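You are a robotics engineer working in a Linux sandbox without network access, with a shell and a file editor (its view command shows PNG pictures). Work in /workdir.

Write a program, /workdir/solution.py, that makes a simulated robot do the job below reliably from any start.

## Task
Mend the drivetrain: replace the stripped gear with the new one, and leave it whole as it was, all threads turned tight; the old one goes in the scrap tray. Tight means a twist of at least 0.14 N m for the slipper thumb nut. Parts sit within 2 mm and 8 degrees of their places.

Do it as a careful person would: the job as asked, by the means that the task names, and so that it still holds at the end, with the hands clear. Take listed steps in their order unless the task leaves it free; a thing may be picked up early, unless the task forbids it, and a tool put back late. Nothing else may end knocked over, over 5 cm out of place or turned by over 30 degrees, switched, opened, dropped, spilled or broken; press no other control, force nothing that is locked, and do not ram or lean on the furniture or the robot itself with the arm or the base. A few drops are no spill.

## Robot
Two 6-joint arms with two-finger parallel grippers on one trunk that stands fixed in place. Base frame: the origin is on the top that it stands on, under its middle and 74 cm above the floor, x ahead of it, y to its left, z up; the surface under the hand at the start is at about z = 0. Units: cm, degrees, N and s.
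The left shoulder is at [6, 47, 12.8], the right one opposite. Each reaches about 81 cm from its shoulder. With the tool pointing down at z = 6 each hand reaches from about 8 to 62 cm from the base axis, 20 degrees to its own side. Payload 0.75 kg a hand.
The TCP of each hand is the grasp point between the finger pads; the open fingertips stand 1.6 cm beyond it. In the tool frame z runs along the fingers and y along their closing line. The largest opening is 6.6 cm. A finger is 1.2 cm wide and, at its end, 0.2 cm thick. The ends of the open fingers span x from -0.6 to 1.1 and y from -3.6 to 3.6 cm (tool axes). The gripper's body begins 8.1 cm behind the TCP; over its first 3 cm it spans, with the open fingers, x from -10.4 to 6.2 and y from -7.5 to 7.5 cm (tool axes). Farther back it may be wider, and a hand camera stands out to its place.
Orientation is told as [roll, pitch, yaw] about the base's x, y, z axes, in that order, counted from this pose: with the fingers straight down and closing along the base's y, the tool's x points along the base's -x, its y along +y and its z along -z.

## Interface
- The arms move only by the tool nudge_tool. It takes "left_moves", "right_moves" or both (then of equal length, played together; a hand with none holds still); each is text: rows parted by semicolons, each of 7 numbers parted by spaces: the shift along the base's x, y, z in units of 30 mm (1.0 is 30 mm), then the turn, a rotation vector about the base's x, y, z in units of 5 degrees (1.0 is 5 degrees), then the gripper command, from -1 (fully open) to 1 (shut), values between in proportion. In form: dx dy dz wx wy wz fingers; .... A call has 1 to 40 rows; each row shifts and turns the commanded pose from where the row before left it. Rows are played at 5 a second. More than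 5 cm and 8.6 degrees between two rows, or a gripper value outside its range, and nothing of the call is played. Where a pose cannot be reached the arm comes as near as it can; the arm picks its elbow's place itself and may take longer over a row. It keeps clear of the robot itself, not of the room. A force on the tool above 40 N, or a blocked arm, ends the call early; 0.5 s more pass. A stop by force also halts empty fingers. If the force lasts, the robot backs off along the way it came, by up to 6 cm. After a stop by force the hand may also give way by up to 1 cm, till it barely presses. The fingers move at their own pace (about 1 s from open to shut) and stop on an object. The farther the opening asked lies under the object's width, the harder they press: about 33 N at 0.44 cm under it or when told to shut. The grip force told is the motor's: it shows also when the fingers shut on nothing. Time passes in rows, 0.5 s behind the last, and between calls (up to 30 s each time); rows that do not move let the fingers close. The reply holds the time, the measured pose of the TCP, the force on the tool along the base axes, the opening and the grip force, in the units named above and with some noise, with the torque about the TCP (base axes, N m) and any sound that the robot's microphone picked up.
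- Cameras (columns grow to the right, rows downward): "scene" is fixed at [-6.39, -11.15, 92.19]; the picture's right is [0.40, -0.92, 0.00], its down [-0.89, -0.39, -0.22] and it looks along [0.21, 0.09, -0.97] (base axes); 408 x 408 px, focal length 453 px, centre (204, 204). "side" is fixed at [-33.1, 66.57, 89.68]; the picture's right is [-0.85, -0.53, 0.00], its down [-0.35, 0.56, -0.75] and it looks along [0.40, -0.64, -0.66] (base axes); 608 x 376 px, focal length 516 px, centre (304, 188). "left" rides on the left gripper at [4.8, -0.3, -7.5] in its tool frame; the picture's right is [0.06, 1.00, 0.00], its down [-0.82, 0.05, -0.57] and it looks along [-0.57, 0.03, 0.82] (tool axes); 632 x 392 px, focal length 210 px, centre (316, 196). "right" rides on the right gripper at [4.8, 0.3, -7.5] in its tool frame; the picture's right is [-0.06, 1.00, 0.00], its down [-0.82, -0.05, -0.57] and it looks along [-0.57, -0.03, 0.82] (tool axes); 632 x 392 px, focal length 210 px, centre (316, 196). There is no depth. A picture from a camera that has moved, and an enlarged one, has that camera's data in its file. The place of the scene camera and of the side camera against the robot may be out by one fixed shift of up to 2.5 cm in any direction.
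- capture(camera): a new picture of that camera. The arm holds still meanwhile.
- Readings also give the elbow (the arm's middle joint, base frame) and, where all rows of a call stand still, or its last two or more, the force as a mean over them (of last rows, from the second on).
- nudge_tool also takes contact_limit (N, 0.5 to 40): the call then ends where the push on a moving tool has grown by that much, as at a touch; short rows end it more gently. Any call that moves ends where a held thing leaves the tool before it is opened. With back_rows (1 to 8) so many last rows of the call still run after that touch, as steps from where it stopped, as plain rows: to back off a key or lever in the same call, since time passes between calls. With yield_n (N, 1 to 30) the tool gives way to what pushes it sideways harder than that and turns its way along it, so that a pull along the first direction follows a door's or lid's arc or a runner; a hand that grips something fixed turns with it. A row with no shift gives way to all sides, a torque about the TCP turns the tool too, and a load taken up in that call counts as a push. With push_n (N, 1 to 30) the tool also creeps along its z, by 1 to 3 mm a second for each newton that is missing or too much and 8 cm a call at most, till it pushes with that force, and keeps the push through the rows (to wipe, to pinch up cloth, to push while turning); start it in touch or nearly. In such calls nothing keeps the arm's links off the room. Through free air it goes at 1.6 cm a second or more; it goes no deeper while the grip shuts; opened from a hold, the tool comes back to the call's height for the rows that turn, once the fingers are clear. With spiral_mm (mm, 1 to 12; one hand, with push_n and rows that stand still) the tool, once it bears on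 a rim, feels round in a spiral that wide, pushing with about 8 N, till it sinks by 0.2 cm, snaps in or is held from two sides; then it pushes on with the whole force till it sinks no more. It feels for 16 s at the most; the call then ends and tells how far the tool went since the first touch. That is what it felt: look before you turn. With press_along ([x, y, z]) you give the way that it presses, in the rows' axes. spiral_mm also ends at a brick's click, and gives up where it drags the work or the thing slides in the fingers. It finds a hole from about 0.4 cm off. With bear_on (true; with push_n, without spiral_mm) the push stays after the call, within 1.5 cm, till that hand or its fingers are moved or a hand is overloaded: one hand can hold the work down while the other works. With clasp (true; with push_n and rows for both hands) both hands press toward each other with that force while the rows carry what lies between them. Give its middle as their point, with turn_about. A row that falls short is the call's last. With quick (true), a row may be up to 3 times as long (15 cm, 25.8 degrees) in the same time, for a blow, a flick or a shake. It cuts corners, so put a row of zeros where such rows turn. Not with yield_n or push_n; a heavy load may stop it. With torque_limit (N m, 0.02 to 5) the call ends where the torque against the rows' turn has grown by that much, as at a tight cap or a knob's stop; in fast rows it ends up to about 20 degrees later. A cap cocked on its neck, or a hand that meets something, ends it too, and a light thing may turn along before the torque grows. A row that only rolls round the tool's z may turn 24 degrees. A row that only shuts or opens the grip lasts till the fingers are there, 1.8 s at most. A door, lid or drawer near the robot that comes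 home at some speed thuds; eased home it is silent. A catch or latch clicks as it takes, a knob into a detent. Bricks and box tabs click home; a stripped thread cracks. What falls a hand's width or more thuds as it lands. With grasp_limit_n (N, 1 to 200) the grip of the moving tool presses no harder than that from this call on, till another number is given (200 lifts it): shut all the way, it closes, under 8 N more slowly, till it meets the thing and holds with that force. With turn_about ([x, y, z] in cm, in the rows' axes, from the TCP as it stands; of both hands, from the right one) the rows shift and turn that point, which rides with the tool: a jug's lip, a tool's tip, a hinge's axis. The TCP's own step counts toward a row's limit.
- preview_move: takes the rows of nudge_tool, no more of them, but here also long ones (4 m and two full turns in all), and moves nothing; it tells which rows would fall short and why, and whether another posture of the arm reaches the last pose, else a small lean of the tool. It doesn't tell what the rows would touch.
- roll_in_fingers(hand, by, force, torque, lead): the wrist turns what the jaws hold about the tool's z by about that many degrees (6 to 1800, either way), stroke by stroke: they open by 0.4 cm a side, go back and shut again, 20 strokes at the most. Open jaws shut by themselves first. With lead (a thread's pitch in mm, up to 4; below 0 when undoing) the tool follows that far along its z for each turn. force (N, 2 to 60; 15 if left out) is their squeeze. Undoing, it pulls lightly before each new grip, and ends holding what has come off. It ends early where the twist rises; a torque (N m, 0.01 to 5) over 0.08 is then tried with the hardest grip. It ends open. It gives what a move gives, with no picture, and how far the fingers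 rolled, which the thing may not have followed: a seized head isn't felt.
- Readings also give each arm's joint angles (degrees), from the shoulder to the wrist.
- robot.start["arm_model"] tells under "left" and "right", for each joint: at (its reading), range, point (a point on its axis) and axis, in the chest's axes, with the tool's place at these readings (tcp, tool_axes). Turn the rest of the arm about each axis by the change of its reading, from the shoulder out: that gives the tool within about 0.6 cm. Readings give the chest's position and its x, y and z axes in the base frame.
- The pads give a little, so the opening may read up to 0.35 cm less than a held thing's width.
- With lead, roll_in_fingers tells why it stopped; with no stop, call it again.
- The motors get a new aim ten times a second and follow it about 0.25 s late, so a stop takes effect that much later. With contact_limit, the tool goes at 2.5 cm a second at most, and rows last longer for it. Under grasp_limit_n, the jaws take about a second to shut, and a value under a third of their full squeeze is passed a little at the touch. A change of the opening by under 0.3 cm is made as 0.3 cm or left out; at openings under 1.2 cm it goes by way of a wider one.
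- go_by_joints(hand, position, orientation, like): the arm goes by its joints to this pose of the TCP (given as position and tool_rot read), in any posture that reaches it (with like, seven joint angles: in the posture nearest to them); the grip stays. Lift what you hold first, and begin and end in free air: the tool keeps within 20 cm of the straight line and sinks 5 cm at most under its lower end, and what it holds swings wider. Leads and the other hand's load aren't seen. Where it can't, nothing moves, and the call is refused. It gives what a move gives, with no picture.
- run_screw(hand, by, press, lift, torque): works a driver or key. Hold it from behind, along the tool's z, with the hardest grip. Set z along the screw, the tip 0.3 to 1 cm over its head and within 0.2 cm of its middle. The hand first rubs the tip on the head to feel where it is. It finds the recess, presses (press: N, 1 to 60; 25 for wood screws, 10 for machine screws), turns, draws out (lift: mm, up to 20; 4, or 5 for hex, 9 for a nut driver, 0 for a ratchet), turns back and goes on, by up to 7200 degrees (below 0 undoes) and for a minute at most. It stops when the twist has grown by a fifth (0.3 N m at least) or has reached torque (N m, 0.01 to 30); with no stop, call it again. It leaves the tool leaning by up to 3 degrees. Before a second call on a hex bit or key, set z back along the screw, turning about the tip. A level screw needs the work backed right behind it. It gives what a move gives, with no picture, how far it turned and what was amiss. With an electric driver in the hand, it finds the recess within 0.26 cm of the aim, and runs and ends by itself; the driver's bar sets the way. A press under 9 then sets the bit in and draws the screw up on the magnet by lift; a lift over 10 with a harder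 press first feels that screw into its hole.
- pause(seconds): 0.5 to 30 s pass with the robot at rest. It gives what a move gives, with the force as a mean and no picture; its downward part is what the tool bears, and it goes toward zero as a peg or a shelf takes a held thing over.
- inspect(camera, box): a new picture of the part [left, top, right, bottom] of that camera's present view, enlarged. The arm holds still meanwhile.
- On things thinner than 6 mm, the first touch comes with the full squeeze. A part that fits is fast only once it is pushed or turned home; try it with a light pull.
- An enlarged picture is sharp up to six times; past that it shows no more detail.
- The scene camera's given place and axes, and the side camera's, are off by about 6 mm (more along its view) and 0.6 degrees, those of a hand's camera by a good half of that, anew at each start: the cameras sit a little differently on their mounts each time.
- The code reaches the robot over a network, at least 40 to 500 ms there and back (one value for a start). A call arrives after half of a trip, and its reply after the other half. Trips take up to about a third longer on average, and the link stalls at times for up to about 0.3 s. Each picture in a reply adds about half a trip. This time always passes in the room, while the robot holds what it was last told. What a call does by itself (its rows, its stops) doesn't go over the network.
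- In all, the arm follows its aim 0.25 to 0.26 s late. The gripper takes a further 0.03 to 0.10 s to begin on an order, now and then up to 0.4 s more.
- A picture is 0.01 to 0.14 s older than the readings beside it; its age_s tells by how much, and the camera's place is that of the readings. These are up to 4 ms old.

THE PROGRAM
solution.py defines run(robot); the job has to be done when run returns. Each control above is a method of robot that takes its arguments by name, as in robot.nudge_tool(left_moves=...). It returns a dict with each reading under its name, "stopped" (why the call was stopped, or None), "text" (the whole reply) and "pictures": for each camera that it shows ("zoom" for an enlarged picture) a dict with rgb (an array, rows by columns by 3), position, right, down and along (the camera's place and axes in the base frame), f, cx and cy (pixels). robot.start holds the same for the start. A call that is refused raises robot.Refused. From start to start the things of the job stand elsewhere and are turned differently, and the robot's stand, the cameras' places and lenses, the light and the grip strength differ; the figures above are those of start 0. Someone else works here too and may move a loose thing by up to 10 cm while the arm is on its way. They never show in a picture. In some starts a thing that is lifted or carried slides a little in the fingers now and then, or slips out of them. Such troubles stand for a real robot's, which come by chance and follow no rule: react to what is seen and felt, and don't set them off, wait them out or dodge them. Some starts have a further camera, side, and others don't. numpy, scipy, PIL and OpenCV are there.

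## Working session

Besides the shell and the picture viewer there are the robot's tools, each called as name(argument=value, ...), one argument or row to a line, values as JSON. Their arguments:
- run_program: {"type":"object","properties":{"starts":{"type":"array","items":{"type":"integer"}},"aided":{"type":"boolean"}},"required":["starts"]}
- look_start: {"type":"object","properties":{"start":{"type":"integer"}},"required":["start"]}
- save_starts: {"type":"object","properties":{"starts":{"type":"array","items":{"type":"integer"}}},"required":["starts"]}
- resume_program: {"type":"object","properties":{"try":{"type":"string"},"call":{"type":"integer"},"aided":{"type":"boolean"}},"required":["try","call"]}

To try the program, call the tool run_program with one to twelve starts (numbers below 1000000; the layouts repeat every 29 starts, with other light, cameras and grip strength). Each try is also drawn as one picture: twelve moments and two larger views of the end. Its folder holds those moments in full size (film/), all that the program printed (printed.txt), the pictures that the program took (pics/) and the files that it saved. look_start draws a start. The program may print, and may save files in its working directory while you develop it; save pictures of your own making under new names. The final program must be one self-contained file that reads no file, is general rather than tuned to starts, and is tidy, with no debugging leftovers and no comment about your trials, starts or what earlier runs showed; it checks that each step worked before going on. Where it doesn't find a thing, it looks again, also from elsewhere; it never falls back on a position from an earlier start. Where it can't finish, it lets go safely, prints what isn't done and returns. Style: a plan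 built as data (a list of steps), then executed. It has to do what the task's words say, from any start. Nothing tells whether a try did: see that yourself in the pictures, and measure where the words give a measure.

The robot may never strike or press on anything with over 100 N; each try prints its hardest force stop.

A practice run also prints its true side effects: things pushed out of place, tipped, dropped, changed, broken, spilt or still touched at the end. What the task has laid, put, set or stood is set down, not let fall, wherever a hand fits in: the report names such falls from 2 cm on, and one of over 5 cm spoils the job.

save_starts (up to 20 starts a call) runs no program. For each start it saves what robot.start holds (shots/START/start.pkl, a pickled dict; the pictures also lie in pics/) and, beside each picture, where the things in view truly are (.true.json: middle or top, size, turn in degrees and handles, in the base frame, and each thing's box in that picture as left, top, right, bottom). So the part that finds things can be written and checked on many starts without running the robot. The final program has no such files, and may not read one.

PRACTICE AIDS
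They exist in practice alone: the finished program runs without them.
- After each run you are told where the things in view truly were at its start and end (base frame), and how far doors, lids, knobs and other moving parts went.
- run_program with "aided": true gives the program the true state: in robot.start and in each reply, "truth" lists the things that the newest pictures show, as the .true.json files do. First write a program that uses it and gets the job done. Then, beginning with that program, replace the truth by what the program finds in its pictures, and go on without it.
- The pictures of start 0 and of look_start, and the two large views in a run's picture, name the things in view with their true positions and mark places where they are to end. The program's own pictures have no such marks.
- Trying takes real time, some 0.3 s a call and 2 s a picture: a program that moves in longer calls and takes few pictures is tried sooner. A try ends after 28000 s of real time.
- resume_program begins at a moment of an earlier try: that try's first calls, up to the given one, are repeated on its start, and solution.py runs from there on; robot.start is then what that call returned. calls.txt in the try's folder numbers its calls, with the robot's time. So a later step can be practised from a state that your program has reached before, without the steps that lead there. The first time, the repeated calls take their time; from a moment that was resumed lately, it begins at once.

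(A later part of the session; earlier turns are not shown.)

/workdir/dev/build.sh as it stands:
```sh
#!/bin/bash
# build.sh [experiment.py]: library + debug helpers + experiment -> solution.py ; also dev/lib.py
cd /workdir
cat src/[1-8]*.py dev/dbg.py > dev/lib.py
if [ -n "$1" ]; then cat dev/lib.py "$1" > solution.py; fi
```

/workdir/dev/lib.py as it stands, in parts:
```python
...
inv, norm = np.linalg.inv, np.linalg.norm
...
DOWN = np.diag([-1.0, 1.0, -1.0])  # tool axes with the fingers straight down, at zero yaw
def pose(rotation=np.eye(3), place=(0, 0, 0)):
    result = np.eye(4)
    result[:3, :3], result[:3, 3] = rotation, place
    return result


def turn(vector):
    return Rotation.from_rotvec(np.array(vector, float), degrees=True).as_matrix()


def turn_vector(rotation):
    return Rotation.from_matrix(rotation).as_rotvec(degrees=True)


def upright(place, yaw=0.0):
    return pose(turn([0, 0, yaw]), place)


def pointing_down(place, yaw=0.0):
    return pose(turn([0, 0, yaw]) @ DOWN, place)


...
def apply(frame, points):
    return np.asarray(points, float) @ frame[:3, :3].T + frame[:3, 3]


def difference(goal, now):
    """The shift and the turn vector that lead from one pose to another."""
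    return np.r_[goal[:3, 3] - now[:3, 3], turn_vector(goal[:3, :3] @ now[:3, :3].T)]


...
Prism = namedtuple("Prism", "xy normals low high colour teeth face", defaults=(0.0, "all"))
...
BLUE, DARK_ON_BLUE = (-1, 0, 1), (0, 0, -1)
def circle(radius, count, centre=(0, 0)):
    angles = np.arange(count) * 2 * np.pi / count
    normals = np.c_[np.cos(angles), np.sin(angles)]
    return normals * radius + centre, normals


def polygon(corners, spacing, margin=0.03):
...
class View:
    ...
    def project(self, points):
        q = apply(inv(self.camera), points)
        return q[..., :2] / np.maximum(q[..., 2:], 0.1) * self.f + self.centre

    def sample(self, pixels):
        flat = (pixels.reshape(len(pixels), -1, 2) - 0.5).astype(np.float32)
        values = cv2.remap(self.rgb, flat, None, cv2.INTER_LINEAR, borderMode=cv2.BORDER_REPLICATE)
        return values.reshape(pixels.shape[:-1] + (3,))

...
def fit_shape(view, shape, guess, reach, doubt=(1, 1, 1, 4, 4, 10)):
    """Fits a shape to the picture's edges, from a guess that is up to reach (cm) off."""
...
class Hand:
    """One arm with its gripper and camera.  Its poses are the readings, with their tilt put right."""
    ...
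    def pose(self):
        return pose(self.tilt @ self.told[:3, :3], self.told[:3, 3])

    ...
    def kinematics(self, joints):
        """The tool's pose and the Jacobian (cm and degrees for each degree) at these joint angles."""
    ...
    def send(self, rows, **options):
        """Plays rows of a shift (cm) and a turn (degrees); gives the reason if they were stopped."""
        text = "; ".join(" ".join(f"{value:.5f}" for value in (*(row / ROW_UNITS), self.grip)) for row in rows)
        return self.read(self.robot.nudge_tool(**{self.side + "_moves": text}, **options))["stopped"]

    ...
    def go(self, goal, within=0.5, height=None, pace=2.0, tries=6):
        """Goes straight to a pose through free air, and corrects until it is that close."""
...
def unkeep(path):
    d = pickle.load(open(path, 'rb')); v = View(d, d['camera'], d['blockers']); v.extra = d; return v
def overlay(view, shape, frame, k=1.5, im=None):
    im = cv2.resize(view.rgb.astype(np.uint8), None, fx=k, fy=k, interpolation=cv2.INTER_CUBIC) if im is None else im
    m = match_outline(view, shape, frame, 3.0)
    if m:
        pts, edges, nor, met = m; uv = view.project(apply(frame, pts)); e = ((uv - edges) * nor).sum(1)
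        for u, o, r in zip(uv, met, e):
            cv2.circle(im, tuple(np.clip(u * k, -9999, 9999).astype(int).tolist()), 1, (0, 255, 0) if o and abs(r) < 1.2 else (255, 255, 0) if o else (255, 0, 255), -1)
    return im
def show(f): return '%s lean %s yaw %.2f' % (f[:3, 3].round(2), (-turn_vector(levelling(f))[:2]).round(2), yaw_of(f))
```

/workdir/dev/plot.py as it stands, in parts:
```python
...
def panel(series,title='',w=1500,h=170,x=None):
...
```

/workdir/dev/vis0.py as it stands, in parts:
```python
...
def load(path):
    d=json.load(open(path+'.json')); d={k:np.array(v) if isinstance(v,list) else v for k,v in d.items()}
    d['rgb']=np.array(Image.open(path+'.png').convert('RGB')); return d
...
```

run_program(
  starts=[0],
  aided=true,
)

```text
start 0: the program ran to its end; ended at 142 s after 76 calls; force stops 0; side effects: none; picture: runs/016_start0/film.png
truly, at the start (base frame, cm): motor unit middle [19.8, -2.2, 4.5], turned -69.0 degrees; new gear middle [18.2, 19.0, 1.9], turned -96.0 degrees; slipper thumb nut middle [19.3, -0.7, 9.2], turned -69.0 degrees; stripped gear middle [19.3, -0.7, 8.0], turned -69.0 degrees; scrap top [16.3, -24.1, 0.4], turned -67.0 degrees; leaflet middle [43.0, 0.1, 13.3], turned -78.0 degrees; spares board middle [15.7, 19.2, 1.0], turned -96.0 degrees; scrap tray middle [16.3, -24.1, 1.4], turned -67.0 degrees; orange phase lead middle [40.4, -45.9, 1.0]; orange bullet plug middle [49.6, -43.7, 1.3], turned -90.0 degrees; second lead board middle [42.8, -45.9, 0.4], turned -90.0 degrees; orange bullet plug middle [49.6, -48.1, 1.3], turned -90.0 degrees; blue phase lead middle [40.4, 41.7, 1.0]; blue bullet plug middle [49.5, 39.5, 1.3], turned -90.0 degrees; blue bullet plug middle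 [49.5, 43.9, 1.3], turned -90.0 degrees; first lead board middle [42.8, 46.2, 0.4], turned -90.0 degrees
truly, at the end (base frame, cm): motor unit middle [19.8, -2.2, 4.5], turned -69.0 degrees; new gear middle [18.2, 19.0, 1.9], turned -96.0 degrees; slipper thumb nut middle [19.3, -0.7, 9.2], turned -69.0 degrees; stripped gear middle [19.3, -0.7, 8.0], turned -69.0 degrees; scrap top [16.3, -24.1, 0.4], turned -67.0 degrees; leaflet middle [43.0, 0.1, 13.3], turned -78.0 degrees; spares board middle [15.7, 19.2, 1.0], turned -96.0 degrees; scrap tray middle [16.3, -24.1, 1.4], turned -67.0 degrees; blue phase lead middle [40.4, 41.7, 1.0]; blue bullet plug middle [49.5, 39.5, 1.3], turned -90.0 degrees; blue bullet plug middle [49.5, 43.9, 1.3], turned -90.0 degrees; first lead board middle [42.8, 46.2, 0.4], turned -90.0 degrees; yellow phase lead middle [40.3, 50.7, 1.0]
.]
  t83.6  dp [-0.01  0.02 -0.11] dj [ 0.   0.   0.2  0.  -0.2  0. ] [ 5. 20.  9.]
  t84.4  dp [-0.01 -0.02 -0.13] dj [ 0.  -0.2  0.5  0.  -0.3  0. ] [ 6. 21.  8.]
  t85.2  dp [ 0.   -0.02 -0.11] dj [ 0.   0.   0.3  0.  -0.2  0. ] [ 6. 19.  9.]
  t86.1  dp [ 0.   -0.01  0.  ] dj [ 0.  -0.1  0.1  0.  -0.1  0. ] [ 5. 19.  8.]
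  t87.0  dp [-0.01 -0.03 -0.19] dj [ 0.  -0.1  0.6  0.  -0.4  0. ] [ 6. 20.  7.]
size 0.02 10 [18.99 -2.79 24.49]
  t94.3  dp [ 0.    0.02 -0.15] dj [ 0.  -0.1  0.3  0.  -0.4  0. ] [ 4. 15.  7.]
  t97.0  dp [-0.01  0.03 -0.4 ] dj [ 0.   0.   0.9  0.  -0.6  0.1] [ 7. 20.  7.]
  t99.6  dp [-0.02 -0.01 -0.18] dj [ 0.  -0.1  0.4  0.  -0.3  0. ] [ 6. 20.  7.]
  t102.3  dp [-0.01 -0.05 -0.14] dj [ 0.  -0.2  0.6  0.  -0.4  0. ] [ 4. 10.  3.]
  t104.9  dp [ 0.    0.02 -0.26] dj [ 0.   0.   0.6  0.  -0.5  0. ] [ 5. 19.  7.]
  t107.6  dp [-0.02 -0.03 -0.29] dj [ 0.  -0.2  0.8  0.  -0.7  0. ] [ 6. 20.  8.]
size 0.05 4 [18.95 -2.75 24.41]
  t112.5  dp [ 0.01 -0.02 -0.18] dj [ 0.1 -0.2  0.7  0.  -0.5  0. ] [ 6. 21.  8.]
  t114.0  dp [-0.03  0.   -0.17] dj [ 0.  -0.1  0.5  0.  -0.5  0. ] [ 6. 20.  8.]
  t115.4  dp [ 0.03  0.02 -0.28] dj [ 0.  -0.1  0.6  0.  -0.5  0. ] [ 6. 20.  9.]
  t116.8  dp [-0.02 -0.04 -0.23] dj [ 0.  -0.2  0.7  0.  -0.5  0. ] [ 6. 20.  7.]
  t118.3  dp [ 0.   -0.01 -0.14] dj [ 0.   0.   0.4  0.  -0.3  0. ] [ 6. 20.  8.]
  t119.7  dp [-0.01  0.   -0.2 ] dj [ 0.  -0.2  0.6 -0.1 -0.5  0. ] [ 6. 19.  7.]
size 0.2 1 [18.97 -2.68 24.64]
  t124.1  dp [-0.01 -0.03 -0.34] dj [ 0.   0.   0.6  0.  -0.4  0. ] [ 5. 20.  8.]
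  t124.9  dp [-0.02 -0.01 -0.21] dj [ 0.  -0.1  0.7  0.  -0.5  0. ] [ 6. 21.  9.]
  t125.8  dp [ 0.   -0.01 -0.17] dj [ 0.  -0.2  0.6  0.  -0.5  0. ] [ 6. 20.  8.]
  t126.6  dp [-0.01 -0.01 -0.25] dj [ 0.  -0.1  0.6  0.  -0.5  0. ] [ 6. 21.  8.]
  t127.5  dp [ 0.   -0.04 -0.16] dj [ 0.  -0.2  0.6  0.  -0.4  0. ] [ 7. 20.  8.]
  t128.3  dp [-0.01  0.01 -0.2 ] dj [ 0.   0.   0.5  0.  -0.4  0. ] [ 6. 20.  7.]
size 0.1 4 [18.94 -2.73 24.51]
  t133.2  dp [-0.02 -0.02 -0.41] dj [ 0.  -0.2  1.3  0.  -1.   0. ] [ 7. 21.  8.]
  t134.7  dp [ 0.   -0.01 -0.39] dj [ 0.  -0.3  1.1  0.  -0.8  0. ] [ 7. 20.  8.]
  t136.1  dp [ 0.01  0.03 -0.38] dj [ 0.  -0.1  1.   0.  -0.9  0. ] [ 6. 20.  8.]
  t137.6  dp [ 0.   -0.03 -0.43] dj [ 0.  -0.2  1.2  0.  -1.   0. ] [ 6. 20.  8.]
  t139.0  dp [-0.03  0.02 -0.42] dj [ 0.  -0.1  0.9  0.  -0.7  0. ] [ 6. 19.  7.]
  t140.5  dp [ 0.03 -0.05 -0.31] dj [ 0.  -0.3  1.1  0.  -1.   0. ] [ 6. 18.  8.]
```

```bash
cd /workdir; cat $(ls -d runs/*|tail -1)/printed.txt | head -42
```

```text
size 0.005 20 [19.   -2.59 24.37]
  t11.6  dp [ 0.   -0.01 -0.25] dj [ 0.  -0.1  0.7  0.  -0.5  0. ] [ 5. 21.  7.]
  t16.2  dp [-0.01 -0.03 -0.2 ] dj [ 0.  -0.2  0.6  0.  -0.4  0. ] [ 5. 19.  8.]
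  t20.9  dp [ 0.    0.   -0.21] dj [ 0.  -0.1  0.6 -0.1 -0.5  0. ] [ 6. 18.  7.]
  t25.5  dp [ 0.02  0.01 -0.27] dj [ 0.  -0.1  0.7  0.  -0.6  0. ] [ 6. 20.  9.]
  t30.2  dp [-0.03 -0.04 -0.1 ] dj [ 0.  -0.1  0.4  0.  -0.2  0. ] [ 5. 12.  3.]
  t34.8  dp [ 0.03  0.02 -0.21] dj [ 0.  -0.1  0.6  0.  -0.6  0. ] [ 5. 19.  8.]
size 0.01 10 [19.01 -2.55 24.4 ]
  t41.0  dp [-0.01  0.02 -0.14] dj [ 0.  -0.1  0.4  0.  -0.3  0. ] [ 6. 20.  8.]
  t43.6  dp [ 0.01 -0.05 -0.14] dj [ 0.  -0.1  0.4  0.  -0.2  0. ] [ 5. 19.  8.]
  t46.3  dp [-0.02 -0.02 -0.05] dj [ 0.   0.   0.2  0.  -0.2  0. ] [ 6. 20.  7.]
  t48.9  dp [-0.02  0.   -0.13] dj [ 0.  -0.2  0.4  0.  -0.3  0. ] [ 5. 19.  8.]
  t51.5  dp [ 0.   -0.01 -0.08] dj [ 0.   0.   0.3  0.  -0.2  0. ] [ 5. 19.  9.]
  t54.2  dp [ 0.03  0.   -0.07] dj [ 0.  -0.1  0.2  0.  -0.3  0. ] [ 5. 19.  7.]
size 0.02 5 [19.   -2.56 24.97]
  t59.4  dp [ 0.    0.01 -0.04] dj [ 0.  -0.1  0.2  0.  -0.2  0. ] [ 6. 19.  9.]
  t61.0  dp [-0.02 -0.04 -0.12] dj [ 0.  -0.1  0.4  0.  -0.3  0. ] [ 5. 21.  9.]
  t62.6  dp [ 0.01  0.01 -0.23] dj [ 0.   0.   0.6  0.  -0.4  0. ] [ 6. 21.  9.]
  t64.3  dp [ 0.   -0.01  0.01] dj [ 0.  -0.1  0.   0.   0.   0. ] [ 6. 19.  9.]
  t65.9  dp [-0.01  0.05 -0.13] dj [ 0.   0.   0.3  0.  -0.4  0. ] [ 6. 19.  8.]
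  t67.6  dp [ 0.   -0.01  0.01] dj [ 0.  -0.1  0.1  0.   0.   0. ] [ 5. 17.  7.]
size 0.05 2 [19.01 -2.55 25.63]
  t72.1  dp [ 0.    0.02 -0.01] dj [ 0.   0.   0.1  0.  -0.1  0. ] [ 6. 21.  9.]
  t73.2  dp [-0.01 -0.03 -0.18] dj [ 0.  -0.2  0.6  0.  -0.4  0. ] [ 4. 11.  4.]
  t74.2  dp [ 0.02  0.05 -0.04] dj [ 0.   0.   0.1  0.  -0.2  0. ] [ 6. 20.  9.]
  t75.2  dp [-0.03 -0.04 -0.17] dj [ 0.  -0.1  0.4  0.  -0.3  0. ] [ 6. 22.  9.]
  t76.3  dp [ 0.01  0.03 -0.05] dj [ 0.   0.   0.2  0.  -0.2  0. ] [ 6. 20.  8.]
  t77.3  dp [ 0.02  0.02 -0.13] dj [ 0.   0.   0.3  0.  -0.2  0. ] [ 6. 22.  9.]
size 0.1 1 [19.05 -3.33 25.78]
  t82.7  dp [ 0.03  0.01 -0.11] dj [ 0.   0.   0.2  0.  -0.3  0. ] [ 6. 20.  8.]
  t83.6  dp [-0.01  0.02 -0.11] dj [ 0.   0.   0.2  0.  -0.2  0. ] [ 5. 20.  9.]
  t84.4  dp [-0.01 -0.02 -0.13] dj [ 0.  -0.2  0.5  0.  -0.3  0. ] [ 6. 21.  8.]
  t85.2  dp [ 0.   -0.02 -0.11] dj [ 0.   0.   0.3  0.  -0.2  0. ] [ 6. 19.  9.]
  t86.1  dp [ 0.   -0.01  0.  ] dj [ 0.  -0.1  0.1  0.  -0.1  0. ] [ 5. 19.  8.]
  t87.0  dp [-0.01 -0.03 -0.19] dj [ 0.  -0.1  0.6  0.  -0.4  0. ] [ 6. 20.  7.]
size 0.02 10 [18.99 -2.79 24.49]
  t94.3  dp [ 0.    0.02 -0.15] dj [ 0.  -0.1  0.3  0.  -0.4  0. ] [ 4. 15.  7.]
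  t97.0  dp [-0.01  0.03 -0.4 ] dj [ 0.   0.   0.9  0.  -0.6  0.1] [ 7. 20.  7.]
  t99.6  dp [-0.02 -0.01 -0.18] dj [ 0.  -0.1  0.4  0.  -0.3  0. ] [ 6. 20.  7.]
  t102.3  dp [-0.01 -0.05 -0.14] dj [ 0.  -0.2  0.6  0.  -0.4  0. ] [ 4. 10.  3.]
  t104.9  dp [ 0.    0.02 -0.26] dj [ 0.   0.   0.6  0.  -0.5  0. ] [ 5. 19.  7.]
  t107.6  dp [-0.02 -0.03 -0.29] dj [ 0.  -0.2  0.8  0.  -0.7  0. ] [ 6. 20.  8.]
```

```bash
cd /workdir; dev/build.sh; cat > dev/c1.py <<'E'
import sys; sys.path.insert(0,'/workdir/dev')
from lib import *
import pickle
d='/workdir/runs/014_start0/'
st=pickle.load(open(d+'end.state','rb')); print(turn_vector(st['left']['tilt']), show(st['motorL']))
def top(view, frame, z, half, cell=0.008):
    s=np.arange(-half,half,cell); x,y=np.meshgrid(s,-s)
    im=view.sample(view.project(apply(frame,np.dstack([x,y,x*0+z])))).astype(np.uint8).copy()
    return im,(lambda r:(int(r/cell))), int(half/cell)
ims=[]
WHITE=(1,0,0)
for n in ('v030_new','v032_new'):
    v=unkeep(d+n+'.pkl')
    G=[Prism(*circle(2.5,96),0,1.0,WHITE,0.33,'all')]
    f=upright([18.2,19,1.4],-96)
    for r in (1.5,0.5,0.2): fit=fit_shape(v,G,f,r,(1,1,1,2,2,0.01)); f=fit.pose
    print(n,show(f),fit.share,fit.count)
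    im,R,c=top(v,f,1.0,2.7)
    for r in (0.6,0.64,1.35,2.0,2.5): cv2.circle(im,(c,c),R(r),(0,255,0),1)
    ims.append(im)
for n,z in (('v021_hub',7.5),('v021_hub',8.35),('v023_hub',8.35),('v025_hub',9.1)):
    v=unkeep(d+n+'.pkl'); im,R,c=top(v,v.extra['motor'],z,1.35,0.004)
    for r in (0.15,0.25,0.6,1.3): cv2.circle(im,(c,c),R(r),(0,255,0),1)
    ims.append(im)
ims=[cv2.resize(i,(560,560),interpolation=cv2.INTER_AREA) for i in ims]
cv2.imwrite('/workdir/dev/m.png',np.vstack([np.hstack(ims[:3]),np.hstack(ims[3:])])[...,::-1])
E
python3 dev/c1.py
```

```text
[1.074 1.503 0.   ] [18.76 -1.32 -0.17] lean [-0. -0.] yaw -68.27
v030_new [17.92 18.65  2.02] lean [0.7  0.47] yaw -96.00 0.9375 90
v032_new [18.   18.64  1.9 ] lean [0.83 0.27] yaw -96.00 0.9791666666666666 94
```

View /workdir/dev/m.png

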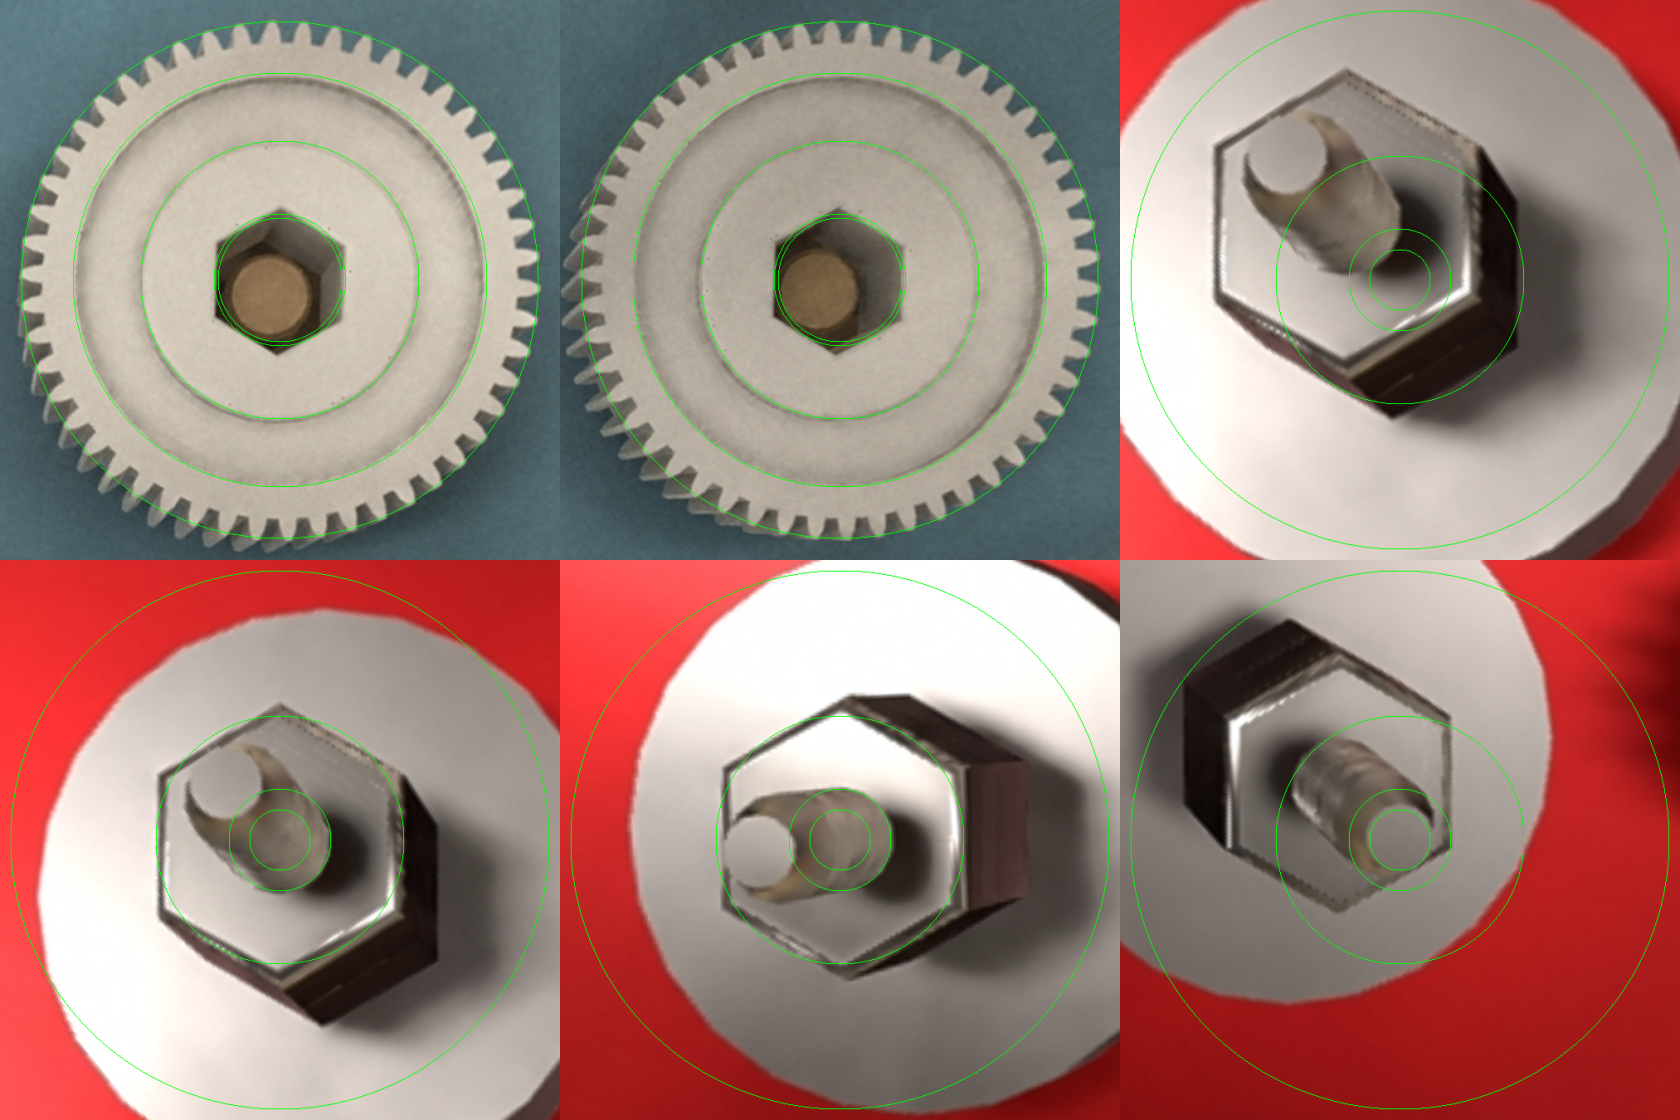

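```bash
cd /workdir; cat > dev/c2.py <<'E'
import sys; sys.path.insert(0,'/workdir/dev')
from lib import *
import pickle
d='/workdir/runs/014_start0/'
def hexagon(a,sp): return polygon(circle(a/np.cos(np.pi/6),6)[0]@turn([0,0,30])[:2,:2].T,sp,0.12)
ims=[]
for R in (2.5,2.55,2.6,2.65):
  for n in ('v028_new','v030_new','v032_new'):
    v=unkeep(d+n+'.pkl'); v.blockers=[]
    G=[Prism(*circle(R,96),0,1.0,(1,0,0),0.33,'far'),Prism(*hexagon(0.65,0.1),1,1.0,(-1,0,0))]
    f=upright([18.,18.7,1.4],-96)
    for r in (0.8,0.4,0.2): fit=fit_shape(v,G,f,r,(1,1,1,.01,.01,10)); f=fit.pose
    print(R,n,show(f),fit.share,fit.count)
    if R==2.6: ims.append(overlay(v,G,f,0.9))
for R in (1.04,1.07,1.1,1.13):
  for n in ('v006_nut','v007_nut'):
    v=unkeep(d+n+'.pkl')
    G=[Prism(*circle(R,48),0,1.4,BLUE,0.17,'all'),Prism(*circle(0.27,16),1.4,1.4,DARK_ON_BLUE)]
    f=upright([27,-30,0],0)
    for r in (0.8,0.4,0.2): fit=fit_shape(v,G,f,r,(1,1,1,.01,.01,.01)); f=fit.pose
    print(R,n,show(f),fit.share,fit.count)
    if R==1.1: ims.append(overlay(v,G,f,0.9))
v=unkeep(d+'v003_nuthand.pkl'); G=[Prism(*circle(1.1,48),0,1.4,BLUE,0.17,'all'),Prism(*circle(0.27,16),1.4,1.4,DARK_ON_BLUE)]
f=upright(apply(v.extra['tool'],[0,0,1.7]),0)
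for r in (0.8,0.4,0.2): fit=fit_shape(v,G,f,r,(1,1,1,3,3,.01)); f=fit.pose
print(show(inv(v.extra['tool']@pose(DOWN))@f),fit.share); ims.append(overlay(v,G,f,0.9))
cv2.imwrite('/workdir/dev/m.png',np.vstack([np.hstack(ims[:3]),np.hstack(ims[3:])])[...,::-1])
E
python3 dev/c2.py
```

```text
2.5 v028_new [17.88 18.65  2.21] lean [0. 0.] yaw -105.71 0.7631578947368421 87
2.5 v030_new [17.92 18.65  2.02] lean [0. 0.] yaw -90.49 0.7321428571428571 82
2.5 v032_new [17.99 18.65  1.89] lean [0. 0.] yaw -90.69 0.75 84
2.55 v028_new [17.97 18.64  1.85] lean [0. 0.] yaw -102.40 0.8157894736842105 93
2.55 v030_new [18.   18.58  1.75] lean [0. 0.] yaw -93.72 0.8214285714285714 92
2.55 v032_new [18.03 18.55  1.68] lean [0. 0.] yaw -93.86 0.8392857142857143 94
2.6 v028_new [18.06 18.64  1.49] lean [0. 0.] yaw -97.76 0.9649122807017544 110
2.6 v030_new [18.07 18.52  1.49] lean [0. 0.] yaw -97.93 1.0 112
2.6 v032_new [18.06 18.45  1.47] lean [0. 0.] yaw -97.16 1.0 112
2.65 v028_new [18.15 18.64  1.14] lean [0. 0.] yaw -97.62 0.9912280701754386 113
2.65 v030_new [18.15 18.46  1.23] lean [0. 0.] yaw -97.60 1.0 112
2.65 v032_new [18.09 18.37  1.28] lean [ 0. -0.] yaw -97.54 1.0 112
1.04 v006_nut [ 28.27 -29.75  -1.59] lean [0. 0.] yaw -0.00 0.265625 17
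1.04 v007_nut [ 27.99 -29.67  -1.42] lean [ 0. -0.] yaw 0.00 0.34375 22
1.07 v006_nut [ 28.4  -29.73  -1.87] lean [-0.  0.] yaw 0.00 0.28125 18
1.07 v007_nut [ 28.13 -29.65  -1.79] lean [-0. -0.] yaw -0.00 0.328125 21
1.1 v006_nut [ 28.54 -29.69  -2.19] lean [-0.  0.] yaw 0.00 0.296875 19
1.1 v007_nut [ 28.27 -29.65  -2.15] lean [ 0. -0.] yaw -0.00 0.3125 20
1.13 v006_nut [ 28.68 -29.68  -2.47] lean [0. 0.] yaw 0.00 0.28125 18
1.13 v007_nut [ 28.41 -29.64  -2.5 ] lean [ 0. -0.] yaw -0.00 0.3125 20
[ 0.44 -0.01 -1.84] lean [-0.87 -2.37] yaw 0.01 0.8571428571428571
```

View /workdir/dev/m.png

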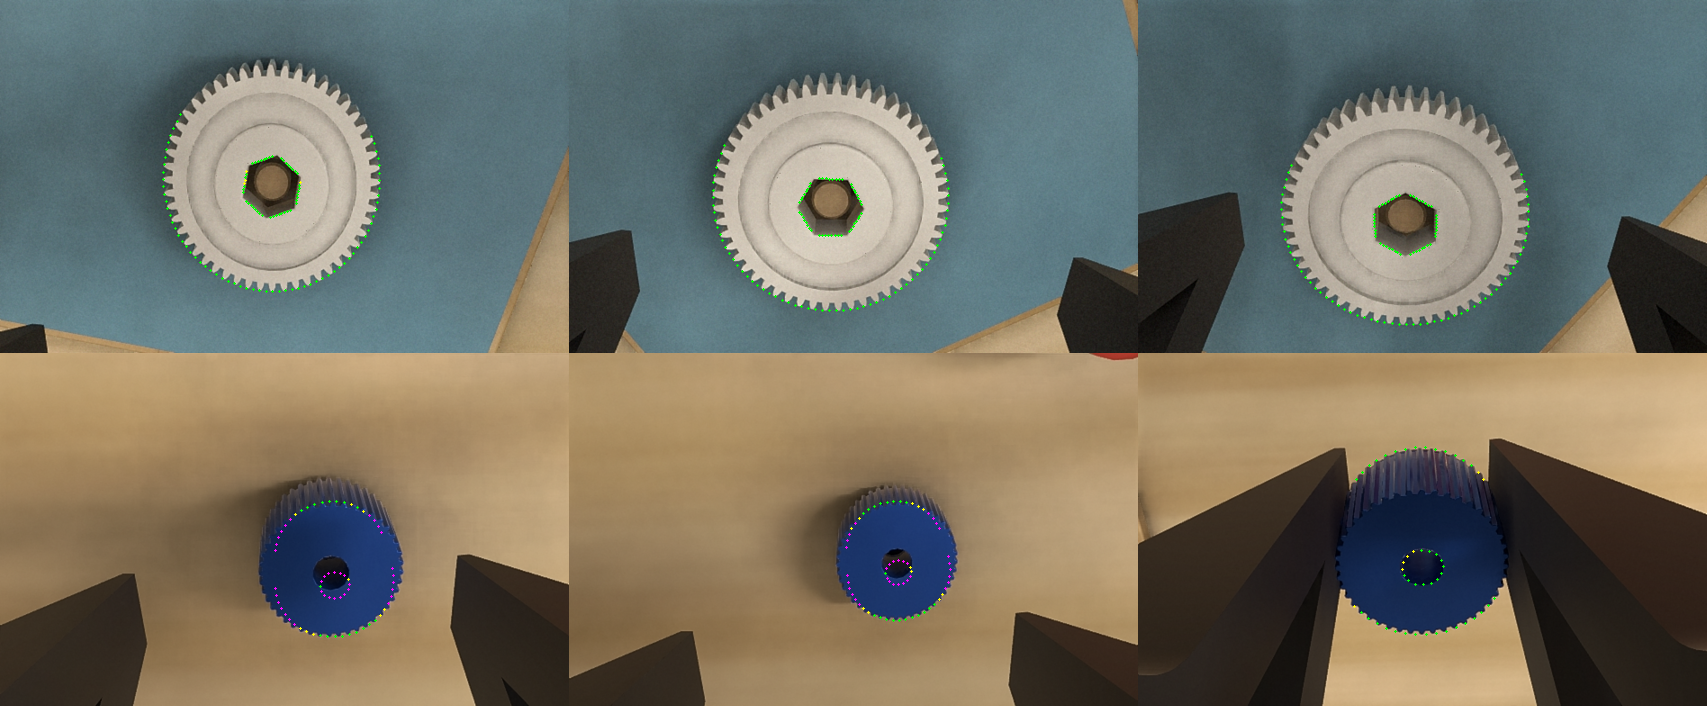

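```bash
cd /workdir; cat > dev/c2.py <<'E'
import sys; sys.path.insert(0,'/workdir/dev')
from lib import *
import pickle
d='/workdir/runs/014_start0/'
ims=[]
for R in (1.06,1.08,1.1,1.12):
  G=[Prism(*circle(R,64),0,1.4,BLUE,0.17,'far'),Prism(*circle(0.27,16),1.4,1.4,DARK_ON_BLUE)]
  for n in ('v005_down','v006_nut','v007_nut','v008_nutfar'):
    v=unkeep(d+n+'.pkl')
    f=upright([27,-30,0],0)
    for r in (0.5,0.3,0.15): fit=fit_shape(v,G,f,r,(1,1,1,.01,.01,.01)); f=fit.pose
    print(R,n,show(f),fit.share,fit.count)
    if R==1.1 and n in('v006_nut','v007_nut'): ims.append(overlay(v,G,f,0.9))
  v=unkeep(d+'v003_nuthand.pkl')
  f=upright(apply(v.extra['tool'],[0,0,1.7]),0)
  for r in (0.5,0.3,0.15): fit=fit_shape(v,G,f,r,(1,1,1,.01,.01,.01)); f=fit.pose
  print('   hand',show(inv(v.extra['tool']@pose(DOWN))@f),fit.share)
  if R==1.1: ims.append(overlay(v,G,f,0.9))
  for n in sorted(__import__('glob').glob('/workdir/runs/012_start0/v0*_m.pkl'))[::3]:
    v=unkeep(n); m=v.extra['motor']; f=m@pose(place=(0,0,8.7))
    for r in (0.4,0.15): fit=fit_shape(v,G,f,r,(1,1,1,.01,.01,.01)); f=fit.pose
    print('   onmotor',n[-10:],(inv(m)@f)[:3,3].round(2),fit.share)
    if R==1.1 and len(ims)<6: ims.append(overlay(v,G,f,0.9))
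cv2.imwrite('/workdir/dev/m.png',np.vstack([np.hstack(ims[:3]),np.hstack(ims[3:])])[...,::-1])
E
python3 dev/c2.py
```

```text
1.06 v005_down [ 27.1  -29.91   0.12] lean [-0. -0.] yaw -0.00 1.0 48
1.06 v006_nut [ 27.05 -29.9    0.43] lean [ 0. -0.] yaw -0.00 1.0 53
1.06 v007_nut [ 27.06 -29.83   0.53] lean [ 0. -0.] yaw -0.00 1.0 52
1.06 v008_nutfar [ 27.36 -29.67  -0.04] lean [-0.  0.] yaw -0.00 1.0 52
   hand [ 0.07  0.   -1.4 ] lean [0.15 0.21] yaw 0.03 0.9459459459459459
   onmotor v002_m.pkl [-0.11  0.04  8.79] 1.0
   onmotor v005_m.pkl [-0.11  0.04  8.75] 1.0
   onmotor v008_m.pkl [-0.12  0.03  8.9 ] 1.0
   onmotor v011_m.pkl [-0.11  0.04  9.03] 1.0
1.08 v005_down [ 27.18 -29.91  -0.01] lean [-0. -0.] yaw -0.00 1.0 48
1.08 v006_nut [ 27.14 -29.88   0.25] lean [ 0. -0.] yaw -0.00 1.0 53
1.08 v007_nut [ 27.15 -29.81   0.3 ] lean [ 0. -0.] yaw -0.00 1.0 52
1.08 v008_nutfar [ 27.46 -29.66  -0.44] lean [-0.  0.] yaw -0.00 1.0 52
   hand [ 0.15  0.   -1.51] lean [0.15 0.21] yaw 0.03 1.0
   onmotor v002_m.pkl [-0.03  0.02  8.6 ] 1.0
   onmotor v005_m.pkl [-0.04  0.01  8.62] 1.0
   onmotor v008_m.pkl [-0.04  0.01  8.78] 1.0
   onmotor v011_m.pkl [-0.04  0.01  8.91] 1.0
1.1 v005_down [ 27.26 -29.9   -0.13] lean [-0. -0.] yaw -0.00 1.0 48
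1.1 v006_nut [ 27.23 -29.87   0.06] lean [ 0. -0.] yaw -0.00 1.0 53
1.1 v007_nut [ 27.24 -29.8    0.07] lean [ 0. -0.] yaw -0.00 1.0 52
1.1 v008_nutfar [ 27.55 -29.65  -0.83] lean [-0.  0.] yaw -0.00 1.0 52
   hand [ 0.21  0.   -1.61] lean [0.15 0.21] yaw 0.03 1.0
   onmotor v002_m.pkl [ 0.04 -0.01  8.4 ] 1.0
   onmotor v005_m.pkl [ 0.04 -0.01  8.5 ] 1.0
   onmotor v008_m.pkl [ 0.04 -0.02  8.66] 1.0
   onmotor v011_m.pkl [ 0.04 -0.02  8.8 ] 1.0
1.12 v005_down [ 27.34 -29.89  -0.25] lean [-0. -0.] yaw -0.00 1.0 48
1.12 v006_nut [ 27.32 -29.86  -0.14] lean [ 0. -0.] yaw -0.00 0.9811320754716981 52
1.12 v007_nut [ 27.33 -29.79  -0.18] lean [ 0. -0.] yaw -0.00 1.0 52
1.12 v008_nutfar [ 27.64 -29.63  -1.22] lean [-0.  0.] yaw -0.00 1.0 52
   hand [ 0.29 -0.   -1.72] lean [0.15 0.21] yaw 0.03 0.8918918918918919
   onmotor v002_m.pkl [ 0.12 -0.04  8.21] 1.0
   onmotor v005_m.pkl [ 0.11 -0.04  8.38] 1.0
   onmotor v008_m.pkl [ 0.11 -0.04  8.53] 1.0
   onmotor v011_m.pkl [ 0.12 -0.04  8.68] 1.0
```

```bash
cd /workdir; cat dev/common.py - > dev/e.py <<'E'
def run(robot):
    rng = np.random.default_rng(1); log = {}
    for side, s in (('right', -1), ('left', 1)):
        h = Hand(robot, side); L = []
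        h.go(pointing_down([20, 8 * s, 20], 0), 1)
        q = np.zeros(6); d = rng.choice([-1, 1], 6)
        for i in range(70):
            d = np.where(abs(q) > [0.8, 1.5, 1.3, 0.8, 0.9, 0.8], -np.sign(q), d)
            step = d * rng.uniform(0.05, 0.35, 6) * [1, 1.5, 1.5, 1, 1, 1] * (rng.random(6) > 0.15); q += step
            J = h.kinematics(h.joints)[1]
            h.send([J @ step] + [np.zeros(6)] * (2 if i % 2 else 0))
            L.append(dict(q=q.copy(), told=h.told, joints=h.joints, J=J, F=h.reply[side + '_ft_force'], Fm=h.force, M=h.reply[side + '_moment']))
        log[side] = L
        h.go(pointing_down([25, 30 * s, 25], 0), 2)
    pickle.dump(log, open('log.pkl', 'wb'))
E
dev/build.sh dev/e.py
```

```text
(no output)
```

run_program(
  starts=[0,2,3],
  aided=true,
)

```text
start 0: the program ran to its end; ended at 160 s after 145 calls; force stops 0; side effects: none; picture: runs/017_start0/film.png
truly, at the start (base frame, cm): motor unit middle [19.8, -2.2, 4.5], turned -69.0 degrees; new gear middle [18.2, 19.0, 1.9], turned -96.0 degrees; slipper thumb nut middle [19.3, -0.7, 9.2], turned -69.0 degrees; stripped gear middle [19.3, -0.7, 8.0], turned -69.0 degrees; scrap top [16.3, -24.1, 0.4], turned -67.0 degrees; leaflet middle [43.0, 0.1, 13.3], turned -78.0 degrees; spares board middle [15.7, 19.2, 1.0], turned -96.0 degrees; scrap tray middle [16.3, -24.1, 1.4], turned -67.0 degrees; orange phase lead middle [40.4, -45.9, 1.0]; orange bullet plug middle [49.6, -43.7, 1.3], turned -90.0 degrees; second lead board middle [42.8, -45.9, 0.4], turned -90.0 degrees; orange bullet plug middle [49.6, -48.1, 1.3], turned -90.0 degrees; blue phase lead middle [40.4, 41.7, 1.0]; blue bullet plug middle [49.5, 39.5, 1.3], turned -90.0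 degrees; blue bullet plug middle [49.5, 43.9, 1.3], turned -90.0 degrees; first lead board middle [42.8, 46.2, 0.4], turned -90.0 degrees
truly, at the end (base frame, cm): motor unit middle [19.8, -2.2, 4.5], turned -69.0 degrees; new gear middle [18.2, 19.0, 1.9], turned -96.0 degrees; slipper thumb nut middle [19.3, -0.7, 9.2], turned -69.0 degrees; stripped gear middle [19.3, -0.7, 8.0], turned -69.0 degrees; scrap top [16.3, -24.1, 0.4], turned -67.0 degrees; scrap tray middle [16.3, -24.1, 1.4], turned -67.0 degrees; spares board middle [15.7, 19.2, 1.0], turned -96.0 degrees; blue phase lead middle [40.4, 41.7, 1.0]; orange phase lead middle [40.4, -45.9, 1.0]; second lead board middle [42.8, -45.9, 0.4], turned -90.0 degrees; first lead board middle [42.8, 46.2, 0.4], turned -90.0 degrees; yellow phase lead middle [40.3, 50.7, 1.0]; blue bullet plug middle [49.5, 39.5, 1.3], turned -90.0 degrees; orange bullet plug middle [49.6, -43.7, 1.3], turned -90.0 degrees; blue bullet plug middle [49.5, 43.9, 1.3], turned -90.0 degrees; orange bullet plug middle [49.6, -48.1, 1.3], turned -90.0 degrees

start 2: the program ran to its end; ended at 185 s after 144 calls; force stops 0; side effects: none; picture: runs/017_start2/film.png
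truly, at the start (base frame, cm): motor unit middle [19.9, 1.7, 4.5], turned -101.0 degrees; new gear middle [17.9, 20.8, 1.9], turned -91.0 degrees; slipper thumb nut middle [20.2, 3.2, 9.2], turned -101.0 degrees; stripped gear middle [20.2, 3.2, 8.0], turned -101.0 degrees; scrap top [14.2, -23.7, 0.4], turned -94.0 degrees; leaflet middle [43.1, 1.0, 13.3], turned -88.0 degrees; spares board middle [15.4, 20.8, 1.0], turned -91.0 degrees; scrap tray middle [14.2, -23.7, 1.4], turned -94.0 degrees; blue phase lead middle [40.4, 41.7, 1.0]; blue bullet plug middle [49.5, 39.5, 1.3], turned -90.0 degrees; first lead board middle [42.8, 46.2, 0.4], turned -90.0 degrees; orange phase lead middle [40.4, -45.9, 1.0]; blue bullet plug middle [49.5, 43.9, 1.3], turned -90.0 degrees; orange bullet plug middle [49.6, -43.7, 1.3], turned -90.0 degrees; second lead board middle [42.8, -45.9, 0.4], turned -90.0 degrees; yellow phase lead middle [40.3, 50.7, 1.0]
truly, at the end (base frame, cm): motor unit middle [19.9, 1.7, 4.5], turned -101.0 degrees; new gear middle [17.9, 20.8, 1.9], turned -91.0 degrees; slipper thumb nut middle [20.2, 3.2, 9.2], turned -101.0 degrees; stripped gear middle [20.2, 3.2, 8.0], turned -101.0 degrees; scrap top [14.2, -23.7, 0.4], turned -94.0 degrees; scrap tray middle [14.2, -23.7, 1.4], turned -94.0 degrees; spares board middle [15.4, 20.8, 1.0], turned -91.0 degrees; blue phase lead middle [40.4, 41.7, 1.0]; orange phase lead middle [40.4, -45.9, 1.0]; second lead board middle [42.8, -45.9, 0.4], turned -90.0 degrees; first lead board middle [42.8, 46.2, 0.4], turned -90.0 degrees; yellow phase lead middle [40.3, 50.7, 1.0]; blue bullet plug middle [49.5, 39.5, 1.3], turned -90.0 degrees; orange bullet plug middle [49.6, -43.7, 1.3], turned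 -90.0 degrees; blue bullet plug middle [49.5, 43.9, 1.3], turned -90.0 degrees; orange bullet plug middle [49.6, -48.1, 1.3], turned -90.0 degrees

start 3: the program ran to its end; ended at 154 s after 144 calls; force stops 0; side effects: none; picture: runs/017_start3/film.png
truly, at the start (base frame, cm): motor unit middle [17.2, -2.5, 4.5], turned -79.0 degrees; new gear middle [16.2, 20.3, 1.9], turned -88.0 degrees; slipper thumb nut middle [16.9, -0.9, 9.2], turned -79.0 degrees; stripped gear middle [16.9, -0.9, 8.0], turned -79.0 degrees; scrap top [13.2, -26.2, 0.4], turned -81.0 degrees; leaflet middle [39.9, -0.4, 13.3], turned -80.0 degrees; scrap tray middle [13.2, -26.2, 1.4], turned -81.0 degrees; spares board middle [13.7, 20.2, 1.0], turned -88.0 degrees; blue phase lead middle [40.4, 41.7, 1.0]; orange phase lead middle [40.3, -45.9, 1.0]; second lead board middle [42.8, -45.9, 0.4], turned -90.0 degrees; orange bullet plug middle [49.5, -43.7, 1.3], turned -90.0 degrees; blue bullet plug middle [49.5, 43.9, 1.3], turned -90.0 degrees; first lead board middle [42.8, 46.2, 0.4], turned -90.0 degrees; orange bullet plug middle [49.5, -48.1, 1.3], turned -90.0 degrees
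truly, at the end (base frame, cm): motor unit middle [17.2, -2.5, 4.5], turned -79.0 degrees; new gear middle [16.2, 20.3, 1.9], turned -88.0 degrees; slipper thumb nut middle [16.9, -0.9, 9.2], turned -79.0 degrees; stripped gear middle [16.9, -0.9, 8.0], turned -79.0 degrees; scrap top [13.2, -26.2, 0.4], turned -81.0 degrees; scrap tray middle [13.2, -26.2, 1.4], turned -81.0 degrees; spares board middle [13.7, 20.2, 1.0], turned -88.0 degrees; blue phase lead middle [40.4, 41.7, 1.0]; orange phase lead middle [40.3, -45.9, 1.0]; first lead board middle [42.8, 46.2, 0.4], turned -90.0 degrees; yellow phase lead middle [40.3, 50.7, 1.0]; second lead board middle [42.8, -45.9, 0.4], turned -90.0 degrees; blue bullet plug middle [49.5, 43.9, 1.3], turned -90.0 degrees; orange bullet plug middle [49.5, -43.7, 1.3], turned -90.0 degrees; leaflet middle [39.9, -0.4, 13.3], turned -80.0 degrees; yellow bullet plug middle [49.5, 48.5, 1.3], turned -90.0 degrees
```

```bash
cd /workdir; cat dev/plot.py | head -30; ls -d runs/* | tail -3
```

```text
import numpy as np, cv2
COL=[(200,0,0),(0,150,0),(0,0,220),(200,120,0),(150,0,150),(0,150,150),(0,0,0)]
def panel(series,title='',w=1500,h=170,x=None):
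    im=np.full((h,w,3),255,np.uint8); a=np.concatenate([np.ravel(s) for s in series]); lo,hi=np.nanmin(a),np.nanmax(a); hi+=1e-9
    for k,s in enumerate(series):
        xx=np.linspace(60,w-5,len(s)); yy=h-8-(np.array(s)-lo)/(hi-lo)*(h-20)
        cv2.polylines(im,[np.c_[xx,yy].astype(np.int32)],False,COL[k%7],1,cv2.LINE_AA)
    if lo<0<hi: y=int(h-8+lo/(hi-lo)*(h-20)); cv2.line(im,(60,y),(w,y),(180,180,180))
    for t,y in (('%.2f'%hi,14),(title,h//2),('%.2f'%lo,h-4)): cv2.putText(im,t,(2,y),0,.45,(0,0,0),1,cv2.LINE_AA)
    im[-1]=0; return im
runs/017_start0
runs/017_start2
runs/017_start3
```

```bash
cd /workdir; ls -l --time-style=full-iso runs/017*/printed.txt runs/017*/log.pkl | cut -c30-; cat > dev/c3.py <<'E'
import sys; sys.path.insert(0,'/workdir/dev')
from lib import *
from plot import panel
import pickle
cols=[]
for st,side in ((0,'right'),(0,'left'),(2,'right'),(2,'left'),(3,'right'),(3,'left')):
    L=pickle.load(open('/workdir/runs/017_start%d/log.pkl'%st,'rb'))[side]
    q=np.array([l['q'] for l in L]); J0=L[0]['J']
    act=np.array([np.linalg.solve(J0,difference(l['told'],L[0]['told'])) for l in L])
    jr=np.array([l['joints'] for l in L]); jr-=jr[0]
    tau=np.array([np.r_[np.array(l['Fm'])*0.573,l['M']]@l['J'] for l in L])
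    ps=[];out=[]
    for j in range(6):
        e=q[:,j]-jr[:,j]; A=np.c_[tau[:,j],np.ones(len(e))]; c=np.linalg.lstsq(A,e,rcond=None)[0]
        out.append('J%d k%.2f res%.2f tau[%.2f %.2f]'%(j+1,1/c[0],(A@c-e).std(),np.percentile(tau[:,j],5),np.percentile(tau[:,j],95)))
        ps.append(panel([q[:,j]-c[1],jr[:,j],tau[:,j]*c[0],act[:,j]],'J%d'%(j+1),w=850,h=190))
    print(st,side,' | '.join(out)); cols.append(np.vstack(ps))
cv2.imwrite('/workdir/dev/m.png',np.hstack([cols[0],cols[3]]))
E
python3 dev/c3.py
```

```text
97 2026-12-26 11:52:00.984052683 +0000 runs/017_start0/log.pkl
 0 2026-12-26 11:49:11.769222601 +0000 runs/017_start0/printed.txt
97 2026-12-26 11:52:21.348902203 +0000 runs/017_start2/log.pkl
 0 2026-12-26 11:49:12.043640328 +0000 runs/017_start2/printed.txt
97 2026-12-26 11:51:45.999164155 +0000 runs/017_start3/log.pkl
 0 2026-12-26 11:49:10.629013186 +0000 runs/017_start3/printed.txt
0 right J1 k-1.92 res0.15 tau[-0.38 0.29] | J2 k-3.75 res0.55 tau[-1.73 2.53] | J3 k-7.68 res0.24 tau[-3.36 4.04] | J4 k-3.67 res0.16 tau[-0.24 0.17] | J5 k-118.95 res0.19 tau[-2.50 2.17] | J6 k-0.35 res0.19 tau[-0.04 0.04]
0 left J1 k-2.81 res0.11 tau[-0.32 0.29] | J2 k-3.00 res0.47 tau[-1.15 1.97] | J3 k-7.95 res0.22 tau[-3.17 3.00] | J4 k-2.07 res0.14 tau[-0.18 0.18] | J5 k-39.28 res0.17 tau[-2.36 1.89] | J6 k-1.01 res0.17 tau[-0.04 0.03]
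2 right J1 k-2.01 res0.13 tau[-0.34 0.31] | J2 k-3.69 res0.48 tau[-1.55 2.45] | J3 k-10.35 res0.28 tau[-3.62 3.86] | J4 k-8.26 res0.14 tau[-0.19 0.16] | J5 k-26.26 res0.18 tau[-2.77 2.23] | J6 k-0.70 res0.18 tau[-0.03 0.03]
2 left J1 k-2.32 res0.12 tau[-0.26 0.26] | J2 k-3.72 res0.48 tau[-1.53 2.22] | J3 k-7.96 res0.23 tau[-3.56 3.62] | J4 k-2.34 res0.14 tau[-0.16 0.19] | J5 k-12.07 res0.16 tau[-2.71 2.45] | J6 k-1.24 res0.18 tau[-0.04 0.04]
3 right J1 k-5.55 res0.15 tau[-0.23 0.34] | J2 k-3.71 res0.52 tau[-1.66 2.48] | J3 k-7.57 res0.28 tau[-3.57 3.95] | J4 k-1.70 res0.14 tau[-0.19 0.17] | J5 k-71.19 res0.21 tau[-2.58 2.35] | J6 k-0.44 res0.18 tau[-0.04 0.03]
3 left J1 k-4.46 res0.13 tau[-0.27 0.25] | J2 k-3.00 res0.54 tau[-1.23 2.03] | J3 k-7.66 res0.23 tau[-3.70 3.16] | J4 k-1.67 res0.14 tau[-0.16 0.19] | J5 k-29.59 res0.15 tau[-2.74 2.11] | J6 k-0.45 res0.21 tau[-0.04 0.05]
```

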